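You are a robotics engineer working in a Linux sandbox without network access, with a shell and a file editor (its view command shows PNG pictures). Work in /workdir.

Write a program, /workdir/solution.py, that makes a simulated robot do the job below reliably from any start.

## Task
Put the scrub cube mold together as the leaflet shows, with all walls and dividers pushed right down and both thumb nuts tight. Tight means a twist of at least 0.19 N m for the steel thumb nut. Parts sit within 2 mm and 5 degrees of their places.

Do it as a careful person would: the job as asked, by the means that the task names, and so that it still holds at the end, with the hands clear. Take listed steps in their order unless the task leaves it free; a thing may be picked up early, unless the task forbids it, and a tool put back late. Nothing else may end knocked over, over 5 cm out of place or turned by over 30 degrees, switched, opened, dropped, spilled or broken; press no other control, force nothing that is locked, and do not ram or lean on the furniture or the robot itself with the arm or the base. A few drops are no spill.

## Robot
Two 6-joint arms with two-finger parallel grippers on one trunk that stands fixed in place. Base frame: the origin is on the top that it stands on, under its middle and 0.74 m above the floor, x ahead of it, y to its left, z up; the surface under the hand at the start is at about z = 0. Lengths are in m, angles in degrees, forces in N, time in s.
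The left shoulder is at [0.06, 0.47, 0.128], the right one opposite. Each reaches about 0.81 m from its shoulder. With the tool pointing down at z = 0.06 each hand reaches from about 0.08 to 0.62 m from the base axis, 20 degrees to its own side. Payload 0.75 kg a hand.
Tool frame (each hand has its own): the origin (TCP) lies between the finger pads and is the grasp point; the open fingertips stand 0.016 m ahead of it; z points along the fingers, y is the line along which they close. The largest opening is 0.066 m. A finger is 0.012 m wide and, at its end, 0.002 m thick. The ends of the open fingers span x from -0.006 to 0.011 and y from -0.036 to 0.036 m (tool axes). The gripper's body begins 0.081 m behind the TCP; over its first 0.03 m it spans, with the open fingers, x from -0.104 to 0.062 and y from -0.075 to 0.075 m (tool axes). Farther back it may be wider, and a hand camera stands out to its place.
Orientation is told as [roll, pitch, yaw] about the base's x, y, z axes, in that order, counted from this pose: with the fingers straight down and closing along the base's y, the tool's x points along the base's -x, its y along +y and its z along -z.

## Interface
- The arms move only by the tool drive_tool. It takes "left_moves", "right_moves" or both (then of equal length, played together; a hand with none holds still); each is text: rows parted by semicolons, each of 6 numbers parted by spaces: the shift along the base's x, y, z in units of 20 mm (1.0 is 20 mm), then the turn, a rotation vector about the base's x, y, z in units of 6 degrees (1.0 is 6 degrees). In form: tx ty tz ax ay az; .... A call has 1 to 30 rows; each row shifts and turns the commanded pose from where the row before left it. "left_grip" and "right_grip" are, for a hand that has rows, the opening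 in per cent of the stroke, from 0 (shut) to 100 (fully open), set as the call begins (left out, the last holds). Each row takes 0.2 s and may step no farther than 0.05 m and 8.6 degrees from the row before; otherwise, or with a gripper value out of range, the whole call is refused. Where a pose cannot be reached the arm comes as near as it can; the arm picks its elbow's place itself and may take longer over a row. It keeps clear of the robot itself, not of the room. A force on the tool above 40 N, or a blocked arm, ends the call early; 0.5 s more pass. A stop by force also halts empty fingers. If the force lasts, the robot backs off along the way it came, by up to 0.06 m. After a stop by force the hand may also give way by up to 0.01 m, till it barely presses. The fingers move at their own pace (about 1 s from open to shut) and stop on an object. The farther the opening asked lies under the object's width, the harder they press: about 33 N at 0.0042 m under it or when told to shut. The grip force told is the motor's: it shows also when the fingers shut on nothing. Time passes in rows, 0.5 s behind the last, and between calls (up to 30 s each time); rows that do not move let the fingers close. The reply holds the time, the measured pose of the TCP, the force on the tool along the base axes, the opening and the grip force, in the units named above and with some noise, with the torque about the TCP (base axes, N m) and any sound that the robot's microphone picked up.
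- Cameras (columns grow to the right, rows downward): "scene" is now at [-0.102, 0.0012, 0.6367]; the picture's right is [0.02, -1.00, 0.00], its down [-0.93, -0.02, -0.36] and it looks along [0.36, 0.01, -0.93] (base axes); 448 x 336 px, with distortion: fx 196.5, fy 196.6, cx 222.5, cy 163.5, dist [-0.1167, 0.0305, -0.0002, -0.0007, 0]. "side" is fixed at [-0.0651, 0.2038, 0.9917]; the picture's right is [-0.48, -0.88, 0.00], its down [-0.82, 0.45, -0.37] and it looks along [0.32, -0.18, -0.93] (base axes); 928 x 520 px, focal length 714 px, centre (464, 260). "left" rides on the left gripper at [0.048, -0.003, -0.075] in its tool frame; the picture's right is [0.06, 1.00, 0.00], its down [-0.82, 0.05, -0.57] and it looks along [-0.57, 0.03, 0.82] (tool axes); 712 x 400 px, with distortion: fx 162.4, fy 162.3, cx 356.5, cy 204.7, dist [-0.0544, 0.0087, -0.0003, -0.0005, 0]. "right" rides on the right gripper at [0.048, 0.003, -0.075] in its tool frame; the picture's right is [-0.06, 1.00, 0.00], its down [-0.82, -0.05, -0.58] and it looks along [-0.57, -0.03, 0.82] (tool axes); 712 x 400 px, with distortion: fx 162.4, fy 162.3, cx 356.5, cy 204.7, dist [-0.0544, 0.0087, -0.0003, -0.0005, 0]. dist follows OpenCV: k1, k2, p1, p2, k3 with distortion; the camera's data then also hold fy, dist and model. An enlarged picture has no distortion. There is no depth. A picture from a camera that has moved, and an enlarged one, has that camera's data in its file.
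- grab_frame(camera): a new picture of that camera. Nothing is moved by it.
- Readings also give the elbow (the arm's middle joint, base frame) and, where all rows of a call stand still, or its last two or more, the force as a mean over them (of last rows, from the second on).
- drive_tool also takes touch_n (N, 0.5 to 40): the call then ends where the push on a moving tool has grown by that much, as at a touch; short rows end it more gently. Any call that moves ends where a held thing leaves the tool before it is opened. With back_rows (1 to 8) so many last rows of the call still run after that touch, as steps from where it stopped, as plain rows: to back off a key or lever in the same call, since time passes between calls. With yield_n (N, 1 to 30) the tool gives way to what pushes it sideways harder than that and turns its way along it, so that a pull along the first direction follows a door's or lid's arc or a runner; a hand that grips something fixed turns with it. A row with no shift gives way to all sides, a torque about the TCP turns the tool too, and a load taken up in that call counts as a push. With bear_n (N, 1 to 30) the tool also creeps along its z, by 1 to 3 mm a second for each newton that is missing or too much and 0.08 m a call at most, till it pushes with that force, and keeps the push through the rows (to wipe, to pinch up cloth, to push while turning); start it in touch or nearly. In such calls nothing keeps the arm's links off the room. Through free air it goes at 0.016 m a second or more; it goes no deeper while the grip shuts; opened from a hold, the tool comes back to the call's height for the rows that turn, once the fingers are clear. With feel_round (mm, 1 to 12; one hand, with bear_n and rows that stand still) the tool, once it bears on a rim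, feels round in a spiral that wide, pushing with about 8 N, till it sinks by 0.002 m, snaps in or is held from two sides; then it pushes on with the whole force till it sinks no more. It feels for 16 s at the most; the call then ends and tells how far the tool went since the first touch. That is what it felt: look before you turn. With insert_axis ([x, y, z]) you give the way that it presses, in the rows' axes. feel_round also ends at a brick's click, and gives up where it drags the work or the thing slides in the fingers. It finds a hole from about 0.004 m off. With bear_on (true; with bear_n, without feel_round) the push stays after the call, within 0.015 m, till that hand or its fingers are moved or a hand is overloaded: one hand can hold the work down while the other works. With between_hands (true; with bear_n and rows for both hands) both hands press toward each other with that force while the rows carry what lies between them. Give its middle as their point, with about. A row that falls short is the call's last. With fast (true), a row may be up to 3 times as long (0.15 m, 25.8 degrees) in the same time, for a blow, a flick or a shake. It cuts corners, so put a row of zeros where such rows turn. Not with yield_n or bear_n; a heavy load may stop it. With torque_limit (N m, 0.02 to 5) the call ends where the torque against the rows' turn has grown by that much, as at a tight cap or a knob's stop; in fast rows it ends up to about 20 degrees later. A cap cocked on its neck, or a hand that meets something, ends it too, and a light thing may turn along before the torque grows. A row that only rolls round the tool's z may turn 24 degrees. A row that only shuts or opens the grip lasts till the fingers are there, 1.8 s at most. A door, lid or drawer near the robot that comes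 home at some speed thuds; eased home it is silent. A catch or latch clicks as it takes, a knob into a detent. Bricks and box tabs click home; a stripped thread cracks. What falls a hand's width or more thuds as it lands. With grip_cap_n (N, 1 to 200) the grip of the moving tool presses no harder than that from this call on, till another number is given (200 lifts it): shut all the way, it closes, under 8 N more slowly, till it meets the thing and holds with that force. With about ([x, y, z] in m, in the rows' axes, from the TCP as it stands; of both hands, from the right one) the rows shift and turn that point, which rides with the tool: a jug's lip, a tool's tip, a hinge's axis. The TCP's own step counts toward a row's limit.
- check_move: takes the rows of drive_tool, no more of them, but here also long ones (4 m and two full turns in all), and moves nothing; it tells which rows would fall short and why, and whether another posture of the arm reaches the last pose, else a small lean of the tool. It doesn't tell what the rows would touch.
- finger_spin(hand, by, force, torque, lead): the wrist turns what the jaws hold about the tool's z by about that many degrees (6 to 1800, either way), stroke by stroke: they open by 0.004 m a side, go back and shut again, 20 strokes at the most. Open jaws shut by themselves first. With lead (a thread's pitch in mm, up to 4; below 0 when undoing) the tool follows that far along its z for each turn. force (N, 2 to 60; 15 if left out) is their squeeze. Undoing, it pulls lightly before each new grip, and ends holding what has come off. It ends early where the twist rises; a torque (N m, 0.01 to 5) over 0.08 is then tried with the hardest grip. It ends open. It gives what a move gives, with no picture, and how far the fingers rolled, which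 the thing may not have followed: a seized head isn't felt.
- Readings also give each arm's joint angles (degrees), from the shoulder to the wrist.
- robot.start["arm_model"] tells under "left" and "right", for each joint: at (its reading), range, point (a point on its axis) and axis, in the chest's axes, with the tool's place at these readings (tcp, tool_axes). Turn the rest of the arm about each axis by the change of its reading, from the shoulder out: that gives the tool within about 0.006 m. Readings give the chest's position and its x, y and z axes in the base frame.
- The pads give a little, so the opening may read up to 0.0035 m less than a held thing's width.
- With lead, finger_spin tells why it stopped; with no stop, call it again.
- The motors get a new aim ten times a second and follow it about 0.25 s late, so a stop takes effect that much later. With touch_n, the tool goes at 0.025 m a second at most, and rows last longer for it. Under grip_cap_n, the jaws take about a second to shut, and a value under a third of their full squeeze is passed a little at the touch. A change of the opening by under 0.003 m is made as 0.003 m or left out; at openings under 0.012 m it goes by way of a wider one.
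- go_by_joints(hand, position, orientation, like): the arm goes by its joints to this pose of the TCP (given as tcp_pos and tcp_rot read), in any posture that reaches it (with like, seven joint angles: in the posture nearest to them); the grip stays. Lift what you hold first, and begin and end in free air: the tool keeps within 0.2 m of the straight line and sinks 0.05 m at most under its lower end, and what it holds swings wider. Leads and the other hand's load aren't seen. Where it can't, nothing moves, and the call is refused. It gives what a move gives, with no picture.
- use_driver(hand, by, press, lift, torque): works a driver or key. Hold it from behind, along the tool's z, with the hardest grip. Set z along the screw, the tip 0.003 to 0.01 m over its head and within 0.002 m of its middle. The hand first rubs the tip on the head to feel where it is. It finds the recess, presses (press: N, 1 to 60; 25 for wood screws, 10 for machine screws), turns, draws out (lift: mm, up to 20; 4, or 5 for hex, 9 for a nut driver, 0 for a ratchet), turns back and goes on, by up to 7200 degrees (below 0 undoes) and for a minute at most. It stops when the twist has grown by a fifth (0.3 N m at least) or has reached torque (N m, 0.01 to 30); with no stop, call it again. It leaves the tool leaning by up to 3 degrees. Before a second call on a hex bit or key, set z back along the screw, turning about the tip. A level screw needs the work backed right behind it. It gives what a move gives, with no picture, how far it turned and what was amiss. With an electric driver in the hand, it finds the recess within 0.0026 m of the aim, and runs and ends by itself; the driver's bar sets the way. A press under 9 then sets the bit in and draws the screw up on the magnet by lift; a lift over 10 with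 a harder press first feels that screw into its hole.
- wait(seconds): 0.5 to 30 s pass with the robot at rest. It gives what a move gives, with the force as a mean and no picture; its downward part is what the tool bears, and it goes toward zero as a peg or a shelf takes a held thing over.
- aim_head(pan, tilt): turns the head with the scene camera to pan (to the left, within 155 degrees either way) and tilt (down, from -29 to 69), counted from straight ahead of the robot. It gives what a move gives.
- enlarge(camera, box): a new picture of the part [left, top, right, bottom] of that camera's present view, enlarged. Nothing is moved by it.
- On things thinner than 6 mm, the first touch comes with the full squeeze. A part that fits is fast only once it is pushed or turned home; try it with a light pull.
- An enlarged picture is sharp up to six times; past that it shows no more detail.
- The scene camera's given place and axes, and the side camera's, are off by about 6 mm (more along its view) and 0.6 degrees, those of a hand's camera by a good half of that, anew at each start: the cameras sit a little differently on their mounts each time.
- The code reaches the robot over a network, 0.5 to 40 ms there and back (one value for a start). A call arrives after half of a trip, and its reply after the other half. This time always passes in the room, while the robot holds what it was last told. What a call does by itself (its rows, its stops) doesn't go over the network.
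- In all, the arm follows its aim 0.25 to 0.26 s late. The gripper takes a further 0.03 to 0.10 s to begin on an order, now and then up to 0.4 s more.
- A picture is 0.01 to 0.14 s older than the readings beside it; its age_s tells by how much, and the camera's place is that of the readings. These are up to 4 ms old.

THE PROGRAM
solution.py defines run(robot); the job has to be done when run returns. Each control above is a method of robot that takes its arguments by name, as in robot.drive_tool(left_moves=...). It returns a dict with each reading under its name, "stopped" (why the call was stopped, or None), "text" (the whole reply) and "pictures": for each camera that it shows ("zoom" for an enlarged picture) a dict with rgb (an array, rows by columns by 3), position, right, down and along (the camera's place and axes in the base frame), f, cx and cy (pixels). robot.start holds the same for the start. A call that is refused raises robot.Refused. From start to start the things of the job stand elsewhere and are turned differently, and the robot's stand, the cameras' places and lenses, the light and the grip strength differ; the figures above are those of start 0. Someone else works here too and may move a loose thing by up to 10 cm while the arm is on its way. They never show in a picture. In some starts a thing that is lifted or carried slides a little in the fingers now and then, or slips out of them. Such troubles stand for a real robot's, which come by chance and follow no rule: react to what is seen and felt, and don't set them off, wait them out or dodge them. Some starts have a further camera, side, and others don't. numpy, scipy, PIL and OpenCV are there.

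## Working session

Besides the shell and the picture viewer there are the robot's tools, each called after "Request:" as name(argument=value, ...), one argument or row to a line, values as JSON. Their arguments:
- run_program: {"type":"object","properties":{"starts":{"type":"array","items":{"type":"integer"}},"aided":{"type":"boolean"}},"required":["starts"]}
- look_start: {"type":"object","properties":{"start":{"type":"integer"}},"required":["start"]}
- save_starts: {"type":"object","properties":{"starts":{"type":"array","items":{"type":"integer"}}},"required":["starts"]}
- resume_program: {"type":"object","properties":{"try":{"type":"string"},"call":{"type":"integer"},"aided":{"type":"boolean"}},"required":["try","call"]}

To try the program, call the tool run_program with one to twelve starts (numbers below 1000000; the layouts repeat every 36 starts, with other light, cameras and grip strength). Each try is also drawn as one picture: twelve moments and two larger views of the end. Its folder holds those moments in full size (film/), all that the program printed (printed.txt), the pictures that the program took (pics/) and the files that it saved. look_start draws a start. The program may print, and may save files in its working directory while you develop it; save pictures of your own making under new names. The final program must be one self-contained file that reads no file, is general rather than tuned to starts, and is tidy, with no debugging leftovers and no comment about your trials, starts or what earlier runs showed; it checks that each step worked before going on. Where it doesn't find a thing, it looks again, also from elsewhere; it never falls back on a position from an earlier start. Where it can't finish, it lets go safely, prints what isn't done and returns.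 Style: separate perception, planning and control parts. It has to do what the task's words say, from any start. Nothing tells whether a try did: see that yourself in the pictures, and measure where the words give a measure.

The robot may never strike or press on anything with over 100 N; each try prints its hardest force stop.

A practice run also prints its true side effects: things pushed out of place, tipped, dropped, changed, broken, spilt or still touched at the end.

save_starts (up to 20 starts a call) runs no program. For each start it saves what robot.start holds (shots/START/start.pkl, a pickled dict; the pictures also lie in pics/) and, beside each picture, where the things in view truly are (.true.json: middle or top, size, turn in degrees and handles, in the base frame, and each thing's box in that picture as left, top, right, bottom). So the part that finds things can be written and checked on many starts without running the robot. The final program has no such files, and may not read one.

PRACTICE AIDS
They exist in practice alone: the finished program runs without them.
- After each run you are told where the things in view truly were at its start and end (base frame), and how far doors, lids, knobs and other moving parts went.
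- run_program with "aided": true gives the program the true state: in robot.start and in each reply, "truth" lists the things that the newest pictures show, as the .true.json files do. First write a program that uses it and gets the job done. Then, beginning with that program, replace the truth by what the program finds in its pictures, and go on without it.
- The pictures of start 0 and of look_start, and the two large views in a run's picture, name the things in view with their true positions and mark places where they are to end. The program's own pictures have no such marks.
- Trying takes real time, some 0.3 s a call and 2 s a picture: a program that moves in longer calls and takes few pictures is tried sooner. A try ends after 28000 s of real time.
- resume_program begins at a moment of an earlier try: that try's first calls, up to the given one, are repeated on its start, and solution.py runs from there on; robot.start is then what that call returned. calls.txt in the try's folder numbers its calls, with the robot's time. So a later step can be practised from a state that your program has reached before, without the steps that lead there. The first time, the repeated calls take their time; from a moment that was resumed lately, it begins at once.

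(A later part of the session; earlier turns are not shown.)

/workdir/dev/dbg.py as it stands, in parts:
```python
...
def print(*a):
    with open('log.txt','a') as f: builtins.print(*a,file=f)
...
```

```bash
cd /workdir && sed -n 1411,1800p solution.py
```

```text
# ======================================================================
# Control: the arms
# ======================================================================

class Chain:
    """An arm's six joints as the robot's own model gives them."""
    USED = [0, 1, 3, 4, 5, 6]

    def __init__(self, model, chest):
        self.zero = np.radians(model["at"])[self.USED]
        self.limits = np.radians(model["range"])[self.USED]
        self.points = np.array(model["point"])[self.USED] + chest
        self.axes = unit(np.array(model["axis"])[self.USED])
        self.tool = pose(np.add(model["tcp"], chest), turn(turn_vector(np.transpose(model["tool_axes"]))))

    def forward(self, joints):
        """The tool's pose and its rate of change with each joint."""
        frame, points, axes = np.eye(4), [], []
        for point, axis, angle in zip(self.points, self.axes, joints - self.zero):
            points.append(apply(frame, point))
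            axes.append(frame[:3, :3] @ axis)
            frame = frame @ motion(np.r_[0, 0, 0, axis * angle], point)
        tool = frame @ self.tool
        return tool, np.c_[np.cross(axes, tool[:3, 3] - points), axes].T

    def solve(self, goal, joints):
        for _ in range(60):
            tool, rates = self.forward(joints)
            change = np.linalg.solve(rates.T @ rates + 1e-6 * np.eye(6), rates.T @ step_between(tool, goal))
            joints = joints + change * min(1, 0.5 / max(norm(change), 1e-9))
            if norm(change) < 1e-6:
                break
        return wrap(joints)


class Lead:
    """How far the motors' aims must lead: the joints sag under the arm's weight and rub against a change."""
    FRICTION = np.array([0.16, 0.39, 0.29, 0.18, 0.24, 0.22]) * DEG

    def __init__(self):
        self.learnt = np.zeros((2, 6))      # what has been lacking hereabouts: always, and in the sense of a change

    @staticmethod
    def cases(change):
        return np.array([np.ones(6), np.tanh(change / (0.05 * DEG))])

    def aim(self, joints, change):
        upper_arm, forearm = np.sin(joints[1]), np.sin(joints[1] + joints[2])
        sag = np.array([0, 0.8 * upper_arm + 0.77 * forearm, 0.46 * forearm, 0, 0, 0]) * DEG
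        return joints + ((self.learnt + [-sag, self.FRICTION + 0.32 * np.abs(sag)]) * self.cases(change)).sum(0)

    def learn(self, change, miss):
        self.learnt = np.clip(self.learnt + 0.3 * self.cases(change) * miss, -1.5 * self.FRICTION, 1.5 * self.FRICTION)

    def forget(self, change):
        self.learnt *= np.exp(-(change / (6 * DEG)) ** 2)


class Calibration:
    """Where the hand truly is for given joint readings, learnt from what its camera sees."""
    JOINTS = np.array([1.5, 1.2, 1.2, 3, 2.5, 3]) * DEG
    WRIST, STAND = spread(0.8, 0.4), spread([7, 7, 3], [0.3, 0.3, 0.8])
    UNEXPLAINED = spread(0.4, 0.12)

    def __init__(self, chain):
        self.chain, self.state, self.sightings = chain, np.zeros(18), []
        self.covariance = np.eye(18)

    def frames(self):
        wrist = stepped(np.eye(4), self.WRIST @ self.state[6:12])
        return motion(self.STAND @ self.state[12:], self.chain.tool[:3, 3]), wrist

    def model(self, joints):
        stand, wrist = self.frames()
        tool, rates = self.chain.forward(joints + self.JOINTS * self.state[:6])
        lever = np.eye(6)
        lever[:3, 3:] = np.cross(np.eye(3), tool[:3, 3] - self.chain.tool[:3, 3]).T
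        turned = np.kron(np.eye(2), tool[:3, :3])
        return stand @ tool @ wrist, np.c_[rates * self.JOINTS, turned @ self.WRIST, lever @ self.STAND]

    def hand(self, joints):
        return self.model(joints)[0]

    def tool_for(self, hand):
        stand, wrist = self.frames()
        return inverse(stand) @ hand @ inverse(wrist)

    def joints_for(self, hand, near):
        return wrap(self.chain.solve(self.tool_for(hand), near) - self.JOINTS * self.state[:6])

    def doubt(self, joints):
        rates = self.model(joints)[1]
        return np.linalg.cholesky(rates @ self.covariance @ rates.T + 6 * self.UNEXPLAINED ** 2)

    def learn(self, joints, hand, covariance):
        whiten = np.linalg.inv(np.linalg.cholesky(4 * covariance + self.UNEXPLAINED ** 2))
        self.sightings.append((joints, hand, whiten))
        for _ in range(2):
            normal, right = np.eye(18), -self.state
            for at, seen, weight in self.sightings:
                expected, rates = self.model(at)
                miss, rates = weight @ step_between(expected, seen), weight @ rates
                trust = 1 / (1 + miss @ miss / 40) if len(self.sightings) > 4 else 1
                normal, right = normal + trust * rates.T @ rates, right + trust * rates.T @ miss
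            self.covariance = np.linalg.inv(normal)
            self.state = self.state + self.covariance @ right


class Arm:
    """One arm. Its poses are those of the fingers in the room, not the motors' readings."""
    STROKE = 0.066
    ROW_UNITS = np.r_[[0.02] * 3, [6 * DEG] * 3]

    def __init__(self, robot, side):
        self.robot, self.side, self.sign = robot, side, 1 if side == "left" else -1
        self.chain = Chain(robot.start["arm_model"][side], robot.start["chest position"])
        self.calibration, self.lead = Calibration(self.chain), Lead()
        self.take_readings(robot.start)
        self.lens = robot.start["pictures"].get(side) or robot.grab_frame(camera=side)["pictures"][side]
        self.told_mount = self.mount = inverse(self.reading) @ camera_pose(self.lens)
        self.cast = np.ones(3)
        self.command = self.reading
        self.tried_grips = []
        self.part = None
        self.hold = self.steady_hold = None      # the part's pose in the hand: as last seen, and since it last slid

    def take_readings(self, reply):
        angles = Rotation.from_euler("xyz", reply[self.side + "_tcp_rot"], degrees=True).as_matrix()
        self.joints = np.radians(reply[self.side + "_joint angles"])[Chain.USED]
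        self.set_reading(pose(reply[self.side + "_tcp_pos"], angles @ DOWNWARD))
        self.opening = reply[self.side + "_width"]
        self.torque = np.array(reply[self.side + "_ft_torque"])

    def set_reading(self, reading):
        self.reading, self.joints = reading, self.chain.solve(reading, self.joints)

    def call(self, control, **arguments):
        reply = getattr(self.robot, control)(**arguments)
        self.take_readings(reply)
        return reply

    @property
    def hand(self):
        return self.calibration.hand(self.joints)

    def body(self):
        return Body(hand_shape(self.opening), self.hand)

    def load(self):
        self.part.pose = self.hand @ self.hold
        return self.part

    def wrist_from_shoulder(self, hand):
        return apply(hand @ inverse(self.chain.tool), self.chain.points[4]) - self.chain.points[1]

    def stretch(self, hand):
        return norm(self.wrist_from_shoulder(self.calibration.tool_for(hand)))

    def within_reach(self, hand):
        """The pose, drawn toward the shoulder as far as the arm's length asks."""
        wrist = self.wrist_from_shoulder(self.calibration.tool_for(hand))
        excess = norm(wrist[:2]) - np.sqrt(FULL_REACH ** 2 - wrist[2] ** 2)
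        return shifted(hand, -unit(wrist * [1, 1, 0]) * max(excess, 0))

    def joints_for(self, hand):
        """The joint readings for a pose, in the posture that the arm had at the start."""
        swing = wrap(heading(self.wrist_from_shoulder(hand)) - heading(self.wrist_from_shoulder(self.chain.tool)))
        near = self.chain.zero + np.eye(6)[0] * swing * self.chain.axes[0, 2]
        tool, rates = self.chain.forward(near)
        left_over = tool[:3, :3].T @ hand[:3, :3]
        roll = np.arctan2(left_over[1, 0] - left_over[0, 1], left_over[0, 0] + left_over[1, 1])
        near[5] += roll * rates[3:, 5] @ tool[:3, 2]
        return self.calibration.joints_for(hand, near)

    def picture(self, points, most=5.0):
        view = enlarged(self.robot, self.side, self.lens, apply(inverse(self.hand @ self.mount), points), most)
        self.set_reading(view.pose @ inverse(self.told_mount))
        view.pose = self.hand @ self.mount
        view.image /= self.cast
        return view

    def drive(self, rows, opening=None, **options):
        """Plays the rows; returns why they were stopped, or None."""
        if opening is not None:
            options[self.side + "_grip"] = float(np.clip(100 * opening / self.STROKE, 0, 100))
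        for chunk in np.array_split(np.array(rows, float), -(-len(rows) // 30)):
            text = "; ".join(" ".join(f"{number:.5f}" for number in row / self.ROW_UNITS) for row in chunk)
            stopped = self.call("drive_tool", **{self.side + "_moves": text}, **options)["stopped"]
            if stopped:
                self.command = self.reading
                self.swing(self.joints)
                return stopped
            for row in chunk:
                self.command = stepped(self.command, row)
        return None

    def follow(self, path, **options):
        """Takes the joints through the path, a row for each of its points."""
        changes = np.diff([self.joints, *path], axis=0)
        self.lead.forget(changes.sum(0))
        aims = [self.command] + [self.chain.forward(joints)[0] for joints in map(self.lead.aim, path, changes)]
        rows = []
        for row in map(step_between, aims, aims[1:]):
            count = int(max(norm(row[:3]) / 0.049, norm(row[3:]) / (8.5 * DEG))) + 1
            rows += [row / count] * count
        return self.drive(rows, **options)

    def straight_path(self, start, end, pace):
        """Joints that take the hand along a straight line, turning the way round that the wrist allows."""
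        a, b = (self.chain.forward(joints)[0] for joints in (start, end))
        turns = [self.chain.forward(joints)[0] for joints in np.linspace(start, end, 5)]
        angle = sum(norm(step[3:]) for step in map(step_between, turns, turns[1:]))
        count = int(max(norm(b[:3, 3] - a[:3, 3]) / pace, angle / (7 * DEG))) + 1
        return [self.chain.solve(pose(position, self.chain.forward(joints)[0][:3, :3]), joints) for position, joints
                in zip(np.linspace(a[:3, 3], b[:3, 3], count + 1)[1:], np.linspace(start, end, count + 1)[1:])]

    def go(self, *goals, pace=0.025, free=False, **options):
        """Goes through the goals in straight lines, by pace a row. What a free move misses by is learnt."""
        stops = [self.joints] + [self.joints_for(self.within_reach(goal)) for goal in goals]
        stopped = self.follow([joints for start, end in zip(stops, stops[1:])
                               for joints in self.straight_path(start, end, pace)], **options)
        if free and not stopped:
            self.lead.learn(stops[-1] - stops[-2], stops[-1] - self.joints)
        return stopped

    def miss(self, goal):
        return step_between(self.hand, goal)

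    def swing(self, joints):
        """Has the robot take the joints there itself, which also sets its commanded pose afresh."""
        self.lead.forget(joints - self.joints)
        aim = self.chain.forward(self.lead.aim(joints, joints - self.joints))[0]
        angles = Rotation.from_matrix(aim[:3, :3] @ DOWNWARD).as_euler("xyz", degrees=True)
        try:
            reply = self.call("go_by_joints", hand=self.side, position=aim[:3, 3].tolist(),
                              orientation=angles.tolist(), like=np.insert(np.degrees(joints), 2, 0).tolist())
        except self.robot.Refused:
            return False
        self.command = self.reading if reply["stopped"] else aim
        return not reply["stopped"]

    def swing_to(self, goal):
        """A long way through free air with an empty hand."""
        if not self.swing(self.joints_for(self.within_reach(goal))):
            self.go(goal)

    def roll_wrist(self, angle, pace=23 * DEG, **options):
        """Turns the hand about its own axis; positive is the way that drives a screw home."""
        count = max(1, int(np.ceil(abs(angle) / pace)))
        return self.drive([np.r_[0, 0, 0, self.command[:3, 2] * angle / count]] * count, **options)

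    def wrist_room(self, sense):
        """How far the wrist can still roll in that sense."""
        joint_sense = sense * np.sign(self.chain.axes[5] @ self.chain.tool[:3, 2])
        return float(np.max(joint_sense * (self.chain.limits[5] - self.joints[5])))

    def set_fingers(self, opening):
        self.drive(np.zeros((1, 6)), opening)


# ======================================================================
# Control: taking, lowering and tightening
# ======================================================================

TIGHT = 0.19
CLEAR = 0.099          # the studs and all that is built stay under this height


class Trouble(Exception):
    """A move did not work out."""


class Handler:
    """Takes a part with one arm and one grip, and lets it go again."""

    def __init__(self, arm, other, kit, part, grip):
        self.arm, self.other, self.kit, self.part, self.grip = arm, other, kit, part, grip
        self.width = pinched_width(part.shape, grip)
        self.origin = part.pose

    def go(self, *goals, **options):
        stopped = self.arm.go(*goals, **options)
        if stopped:
            raise Trouble(stopped)

    def line_up(self, goal):
        for _ in range(4):
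            self.go(goal, pace=0.005, free=True)
            miss = self.arm.miss(goal)
            if norm(miss[:3] * [1, 1, 0.5]) < 0.8 * MM and norm(miss[3:]) < 0.5 * DEG:
                return

    def rise(self):
        """Straight up till the hand and its load are above everything."""
        arm = self.arm
        lift = CLEAR - (arm.load() if arm.part else arm.body()).corners()[:, 2].min()
        if lift > 0.004:
            self.go(shifted(arm.hand, Z * lift), pace=0.02)

    def surroundings(self):
        return self.kit.bodies(but=[self.part]) + [self.arm.body(), self.other.body()]

    def short_of_grip(self, distance):
        return self.part.pose @ self.grip @ pose(-Z * distance)

    def find_part(self, shift_mm, turn_deg, view=None):
        part = self.part
        self.kit.settle(part)
        level = part.pose[2, 2] > np.cos(3 * DEG)
        doubts = ([shift_mm, shift_mm, 1], [1.2, 0.5, turn_deg]) if level else (shift_mm, 1.5 * turn_deg)
        view = view or close_view(self.arm, part, 2.5 * shift_mm * MM)
        if not measure_part([view], part, self.surroundings(), *doubts):
            raise Trouble(f"the {part.shape.name} is not where it was")

    def approach(self):
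        """Looks at the part from close by; tells whether it is the way round that the grip was chosen for."""
        arm, above = self.arm, self.short_of_grip(0.07)
        above[2, 3] = max(above[2, 3], CLEAR + 0.02)
        arm.tried_grips.append(self.short_of_grip(0))
        self.rise()
        arm.swing_to(above)
        arm.set_fingers(opening_for(self.width))
        view = close_view(arm, self.part, 0.01)
        if self.part.shape is not NUT and is_other_way_round([view], self.part, self.surroundings()):
            return False
        self.find_part(3, 2, view)
        return True

    def pinches_part(self):
        return max(self.width - 0.0045, 0.0004) < self.arm.opening < self.width + 0.002

    def holds_part(self):
        return self.arm.part is not None and self.pinches_part()

    def take(self):
        arm = self.arm
        self.go(self.short_of_grip(0.028), pace=0.02)
        self.find_part(1.5, 1)
        for _ in range(4):
            self.go(self.short_of_grip(0), pace=0.007, free=True)
            with contextlib.suppress(Trouble):      # the hand may hide or shade the part by now
                self.find_part(1, 1)
            miss = norm(arm.miss(self.short_of_grip(0))[:3])
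            if miss < 1.5 * MM:
                break
        if miss > 6 * MM:
            raise Trouble(f"the hand does not get to the {self.part.shape.name}")
        arm.set_fingers(0)
        if not self.pinches_part():
            raise Trouble(f"the fingers did not close on the {self.part.shape.name}")
        arm.part, self.origin = self.part, self.part.pose
        arm.hold = arm.steady_hold = squared(inverse(arm.hand) @ self.part.pose)

    def check_hold(self, views):
        if not (self.pinches_part() and measure_hold(self.arm, self.kit, views)):
            raise Trouble(f"the {self.part.shape.name} is not seen in the fingers")

    def lift(self):
        self.go(shifted(self.arm.hand, Z * 0.02), pace=0.008)
        self.rise()
        self.check_hold([wide_view(self.arm)])

    def bring(self, goal):
        """Carries the part to a pose over everything, keeping it as level as it was on the way."""
        arm = self.arm
        self.rise()
        start = arm.load().pose
        level = turn_upright(goal[:3, :3] @ start[2, :3]) @ goal[:3, :3]
        over = pose([*goal[:2, 3], max(goal[2, 3], start[2, 3])], level)
        self.go(over @ inverse(arm.hold), pose(over[:3, 3], goal[:3, :3]) @ inverse(arm.hold), pace=0.02)
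        self.go(goal @ inverse(arm.hold), pace=0.008)

    def put_back(self):
        """Sets the part down where it stood. If it has swivelled in the fingers, the ground sets it straight."""
        straight = inverse(self.grip)
        on_pad = apply(inverse(self.arm.hold), PAD)
        hand = self.origin @ inverse(shifted(straight, PAD - apply(straight, on_pad)))
        self.bring(hand @ self.arm.hold)

    def open_fingers(self):
        if self.arm.part:
            self.arm.load()
        self.arm.follow([self.arm.joints] * 2, opening=max(self.width + 0.016, self.arm.opening))
        self.arm.part = None

    def let_go(self, distance=0.03):
        self.open_fingers()
        self.go(self.arm.hand @ pose(-Z * distance), pace=0.012)
```

```bash
cd /workdir && sed -n 1801,2138p solution.py
```

```text
class Fitter(Handler):
    """Puts a part on its seat, while the other hand's camera and the head's watch."""

    def __init__(self, move, other, kit, survey):
        super().__init__(move.arm, other, kit, move.part, move.grip)
        self.move, self.step, self.watchers = move, move.step, [other, survey]

    def side_views(self):
        return side_views(self.watchers, [self.arm.body(), self.other.body()], self.kit, self.part)

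    def look(self):
        """Measures the mold and the held part. The hand sees little of a part in grooves, so the watchers help."""
        arm, view = self.arm, wide_view(self.arm)
        if arm.part:
            arm.load()
        if not measure_mold(arm, self.kit, view):
            raise Trouble("the mold is not where it was")
        if arm.part:
            self.check_hold([view] + (self.side_views() if self.step.in_grooves else []))
        return view

    def foot(self):
        """The middle of the part's underside, as a frame of the part."""
        return pose(-Z * self.part.shape.size[2] / 2)

    def offset(self):
        """How far the part's underside is from its seat, in the seat's axes."""
        seat = seat_of(self.move, self.kit) @ self.foot()
        return step_between(np.eye(4), inverse(seat) @ self.part.pose @ self.foot())

    def end_heights(self):
        offset = self.offset()
        return offset[2] + np.array([1, -1]) * offset[4] * self.part.shape.size[0] / 2

    def over_seat(self, height, x=0.0, y=0.0, dip=0.0):
        """The hand's pose that holds the part at a height over its seat; the end by the camera hangs lower by dip."""
        hold = self.arm.hold
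        if -hold[2, 2] < np.cos(41 * DEG):
            raise Trouble(f"the {self.part.shape.name} has swivelled in the fingers")
        aim = pose((x, y, height), turn(Y * np.sign(hold[0, 0]) * dip / (self.part.shape.size[0] / 2)))
        return seat_of(self.move, self.kit) @ self.foot() @ aim @ inverse(hold @ self.foot())

    def has_entered(self):
        part = self.arm.load() if self.arm.part else self.part
        return self.move.seat is not None and self.step.has_entered(part, self.kit.base.pose @ self.move.seat)

    def carry(self):
        self.lift()
        self.rise()
        self.go(self.over_seat(CLEAR - (seat_of(self.move, self.kit) @ self.foot())[2, 3]), pace=0.03)
        self.look()
        self.go(self.over_seat(self.step.entry + 0.008), pace=0.012)

    def wiggle_down(self, high, low, swings, dip=0.0):
        """Sinks the part while swinging it to and fro, so that it finds its way in."""
        phases = np.linspace(0, 2 * np.pi * swings, 8 * swings + 1)
        spots = zip(np.linspace(high, low, len(phases)), MM * np.sin(phases / 2), 2 * MM * np.sin(phases))
        self.go(*(self.over_seat(*spot, dip) for spot in spots), pace=0.02)

    def enter_grooves(self):
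        """One end after the other."""
        entry, dip = self.step.entry, 1.4 * MM
        self.line_up(self.over_seat(entry + 6 * MM, dip=dip))
        self.line_up(self.over_seat(entry + 3 * MM, dip=dip))
        self.wiggle_down(entry + dip, entry - 5 * MM, 4, dip)

    def sink(self, height, gap, stalls):
        """A step down from a height that is gap above the next ledge. A caught part is eased and wiggled."""
        if stalls:
            self.line_up(self.over_seat(height + 2 * MM))
            self.wiggle_down(height, height - min(3 + 0.7 * stalls, 6.5) * MM, 2)
        elif gap > 0.009:
            self.go(self.over_seat(height - min(gap - 2 * MM, 0.005 + self.width / 3)), pace=0.004)
        else:
            ledge = height - max(gap, 0)
            self.line_up(self.over_seat(ledge + 1.5 * MM))
            self.go(self.over_seat(ledge - 3 * MM), pace=0.003)

    def lower(self):
        """Lets the part down step by step, with a look after each."""
        step, stalls, lowest = self.step, 0, np.inf
        for _ in range(45):
            self.look()
            ends = self.end_heights()
            height = ends.mean()
            stalls = 0 if height < lowest - MM else stalls + 1
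            lowest = lowest if stalls else height
            if ends.max() - step.ledges[-1] < 1.2 * MM or height - step.ledges[-1] < min(0.7 * stalls, 2.5) * MM:
                return
            outside = step.in_grooves and ends.max() > step.entry - 2 * MM
            binds = step.in_grooves and not outside and abs(self.offset()[4]) > 5 * DEG
            if binds or stalls > 6:
                break
            if outside:
                self.enter_grooves()
            else:
                gaps = height - step.ledges
                self.sink(height, gaps[gaps > -1.2 * MM].min(initial=gaps[-1]), stalls)
        raise Trouble(f"the {self.part.shape.name} does not go in")

    def fasten(self):
        """Presses the part home, then eases off."""
        self.go(self.over_seat(-0.007), pace=0.004)
        self.go(self.over_seat(-0.001), pace=0.01)

    def inspect(self, tolerance):
        """Looks at the mold from above and from the sides, and counts the part as placed if it is right down."""
        arm, kit, part = self.arm, self.kit, self.part
        self.go(pose(kit.base.centre + Z * 0.14 - 0.03 * arm.hand[:3, 0], arm.hand[:3, :3]), opening=arm.STROKE)
        part.pose = seat_of(self.move, kit)
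        view = self.look()
        part.pose = seat_of(self.move, kit)
        seen = measure_part([view] + self.side_views(), part, self.surroundings(), [0.5, 0.5, 1.5], [0.7, 1, 0.3])
        if not seen or self.end_heights().max() > tolerance or norm(self.offset()[:2]) > 2 * MM:
            raise Trouble(f"the {part.shape.name} is not right down")
        kit.place(part, self.move.seat)
        measure_play(arm, kit, view)


class NutFitter(Fitter):
    """Puts a nut on its stud and screws it tight."""

    def nut_height(self):
        """How far the nut is above its seat."""
        view = self.look()
        self.part.pose = shifted(seat_of(self.move, self.kit), Z * self.offset()[2])
        if not measure_part([view], self.part, self.surroundings(), [0.3, 0.3, 1], [1, 1, 0]):
            raise Trouble("the thumb nut is not seen on its stud")
        return self.offset()[2]

    def regrip(self, pad, room):
        """Takes the nut afresh at that point of the hand, with room for the wrist to turn it."""
        arm = self.arm
        self.open_fingers()
        arm.roll_wrist(min(max(arm.wrist_room(1) - room, 12 * DEG - arm.wrist_room(-1)), 0))
        self.nut_height()
        top = apply(self.part.pose, self.step.grip_points[0])
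        self.line_up(pinch(top, self.step.grip_depth, heading(-arm.hand[:3, 0]), 0, pad))
        arm.set_fingers(0)
        if not self.pinches_part():
            raise Trouble("the fingers did not close on the thumb nut")

    def run_down(self):
        """Runs the nut down its stud by whole turns of the wrist, till it resists."""
        arm = self.arm
        for _ in range(14):
            self.regrip(NUT_IN_HAND, 2 * np.pi)
            self.go(shifted(arm.hand, -Z * MM))
            pace = (23 if self.offset()[2] > 3.2 * MM else 12) * DEG
            if arm.roll_wrist(arm.wrist_room(1) - 12 * DEG, pace, torque_limit=0.11):
                return
        raise Trouble("the thumb nut does not run down")

    def twist_tight(self):
        """Twists on by small steps till the torque is well over tight, whatever friction adds to its reading."""
        arm, twists = self.arm, [0]
        self.regrip(PAD, 60 * DEG)
        start, pivot = arm.hand, self.part.centre
        for angle in np.arange(2.5, 30, 1.2) * DEG:
            self.go(motion(np.r_[0, 0, 0, -Z * angle], pivot) @ start)
            twists.append(arm.torque[2])
            if np.mean(twists[-3:]) > TIGHT + 0.1:
                return True
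        return np.mean(twists[-6:]) > TIGHT + 0.04

    def fasten(self):
        for _ in range(3):
            self.run_down()
            if self.twist_tight() and self.nut_height() < 1.5 * MM:
                return
        raise Trouble("the thumb nut does not get tight")


# ======================================================================
# The job
# ======================================================================

class Job:
    """Works through the leaflet; after each trouble it clears the hands, looks afresh and goes on."""
    SPARE_ATTEMPTS = 7

    def __init__(self, robot):
        self.troubles = (Trouble, robot.Refused)
        self.arms = [Arm(robot, "left"), Arm(robot, "right")]
        self.survey, self.kit, self.handlers = Survey(robot), None, []

    def rest_pose(self, arm):
        """Out of the other arm's way and of the head's sight, with the hand's camera toward the mold."""
        middle = self.kit.base.centre[1] if self.kit else 0.1
        return downward((0.35, middle + arm.sign * 0.46, 0.22), -arm.sign * 95 * DEG)

    def park(self, arm):
        if norm(arm.miss(self.rest_pose(arm))[:3]) > 0.03:
            if arm.hand[2, 3] < CLEAR + 0.02:
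                arm.go(shifted(arm.hand, Z * (CLEAR + 0.04 - arm.hand[2, 3])))
            arm.swing_to(self.rest_pose(arm))
            arm.set_fingers(arm.STROKE)

    def calibrate(self, arm):
        """Shows the hand's camera its own fingers, then the base from several sides."""
        def hover(x, y, z, yaw):
            arm.swing_to(downward(self.kit.base.centre + [x, y * arm.sign, z], yaw * arm.sign * DEG))
            arm.set_fingers(0.04)

        for height in (0.12, 0.09, 0.16):
            hover(0, 0.04, height, -90)
            if measure_fingers(arm):
                break
        for _ in range(3):
            for spot in ((0, 0.1, 0.18, -90), (-0.04, 0.05, 0.13, 0), (0, 0.02, 0.13, 70), (0.02, 0.05, 0.13, -160)):
                hover(*spot)
                measure_hand(arm, self.kit)
            self.park(arm)
            if len(arm.calibration.sightings) >= 4:
                return
            self.find_mold()
        raise Trouble(f"the {arm.side} hand's camera does not find the base")

    def find_mold(self):
        if not self.survey.find_mold(self.kit):
            raise Trouble("the mold is not to be seen")

    def prepare(self):
        for arm in self.arms:
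            self.park(arm)
        self.kit = self.survey.find_kit()
        if not self.kit:
            raise Trouble("the mold's base is not to be seen")
        for step in STEPS:
            self.survey.find_parts(self.kit, step.shape, len(step.places), [], {})
        for arm in self.arms:
            self.calibrate(arm)

    def hand_over(self, giver, taker, meeting):
        """The giver holds a fallen part out with its top toward the taker, who sets it upright."""
        giver.lift()
        giver.bring(meeting)
        giver.check_hold([wide_view(giver.arm)])
        if not taker.approach():
            raise Trouble(f"the {giver.part.shape.name} is the other way round")
        taker.take()
        taker.origin = spare_place(taker.arm, self.kit, taker.part, taker.grip)
        giver.let_go(0.08)
        self.park(giver.arm)
        taker.bring(pose(meeting[:3, 3], turn_upright(meeting[:3, 2]) @ meeting[:3, :3]))

    def insert(self, fitter):
        """Carries and lowers the part; while it stays in the hand, that is tried again after a look from the head."""
        for last in (False, False, True):
            try:
                if not fitter.has_entered():
                    fitter.carry()
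                return fitter.lower()
            except Trouble as trouble:
                if last or fitter.has_entered() or not fitter.holds_part():
                    raise
                print(f"Trying again: {trouble}.")
            fitter.rise()
            aside = self.kit.base.centre + [-0.03, 0.27 * fitter.arm.sign, 0.17]
            fitter.go(pose(aside, fitter.arm.hand[:3, :3]))
            self.find_mold()

    def make(self, move):
        other = self.arms[move.arm is self.arms[0]]
        fitter = (NutFitter if move.part.shape is NUT else Fitter)(move, other, self.kit, self.survey)
        picker = Handler(other, move.arm, self.kit, move.part, move.offer.grip) if move.offer else fitter
        self.handlers, pressed_before = [fitter, picker], fitter.has_entered()
        self.park(picker.other)
        if not picker.approach():
            return
        picker.take()
        if move.offer:
            self.hand_over(picker, fitter, move.offer.meeting)
        if move.seat is None:
            fitter.origin = spare_place(move.arm, self.kit, move.part, move.grip)
            self.clear_hands()
            return
        self.insert(fitter)
        fitter.fasten()
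        fitter.let_go()
        fitter.inspect((2 if pressed_before else 1.3) * MM)

    def clear_hands(self):
        """Leaves a part that has entered where it is, sets any other back, and parks both arms."""
        while self.handlers:
            handler = self.handlers.pop(0)
            if norm(handler.arm.miss(self.rest_pose(handler.arm))[:3]) < 0.03:
                continue
            for _ in range(3):
                with contextlib.suppress(*self.troubles):
                    if handler.holds_part() and not (isinstance(handler, Fitter) and handler.has_entered()):
                        handler.put_back()
                    break
            with contextlib.suppress(*self.troubles):
                handler.let_go(0.05)
            self.park(handler.arm)
        for arm in self.arms:
            self.park(arm)

    def look_afresh(self, step):
        self.find_mold()
        free = step.free_places(self.kit)
        hints = [part.pose for part in self.kit.loose if part.shape is step.shape]
        hints += [shifted(self.kit.base.pose @ place, Z * height) for place in free for height in {0, *step.ledges}]
        self.survey.find_parts(self.kit, step.shape, len(free), hints, board_views(self.arms, self.kit))

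    def do_step(self, step):
        attempts = len(step.places) + self.SPARE_ATTEMPTS
        while step.free_places(self.kit):
            attempts -= 1
            if attempts < 0:
                raise Trouble(f"a {step.shape.name} could not be put in")
            try:
                move = next_move(self.arms, self.kit, step)
                if not move:
                    raise Trouble(f"no {step.shape.name} is in sight and in reach")
                self.make(move)
            except self.troubles as trouble:
                print(f"Looking afresh: {trouble}.")
                self.clear_hands()
                self.look_afresh(step)

    def missing(self):
        counts = [(len(step.free_places(self.kit) if self.kit else step.places), step.shape.name) for step in STEPS]
        return ", ".join(f"{count} x {name}" for count, name in counts if count)


def run(robot):
    job = Job(robot)
    try:
        job.prepare()
        for step in STEPS:
            job.do_step(step)
        print("The mold is put together: walls and dividers are right down and both nuts are tight.")
    except job.troubles as trouble:
        print(f"Stopped, as {trouble}. Not done: {job.missing()}.")
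    with contextlib.suppress(*job.troubles):
        job.clear_hands()
```

```bash
cd /workdir && cat src/[1-9]*.py | cmp - solution.py && cp solution.py old/solution_050.py && md5sum solution.py; python -c "
for l in (23,33,34,7,22,31,3,12,18,27,5,14): print(l, [s for s in range(300,420) if s%36==l])"
```

```text
b1c7f310a62bf18a0314273ff2b8b9a4  solution.py
23 [311, 347, 383, 419]
33 [321, 357, 393]
34 [322, 358, 394]
7 [331, 367, 403]
22 [310, 346, 382, 418]
31 [319, 355, 391]
3 [327, 363, 399]
12 [300, 336, 372, 408]
18 [306, 342, 378, 414]
27 [315, 351, 387]
5 [329, 365, 401]
14 [302, 338, 374, 410]
```

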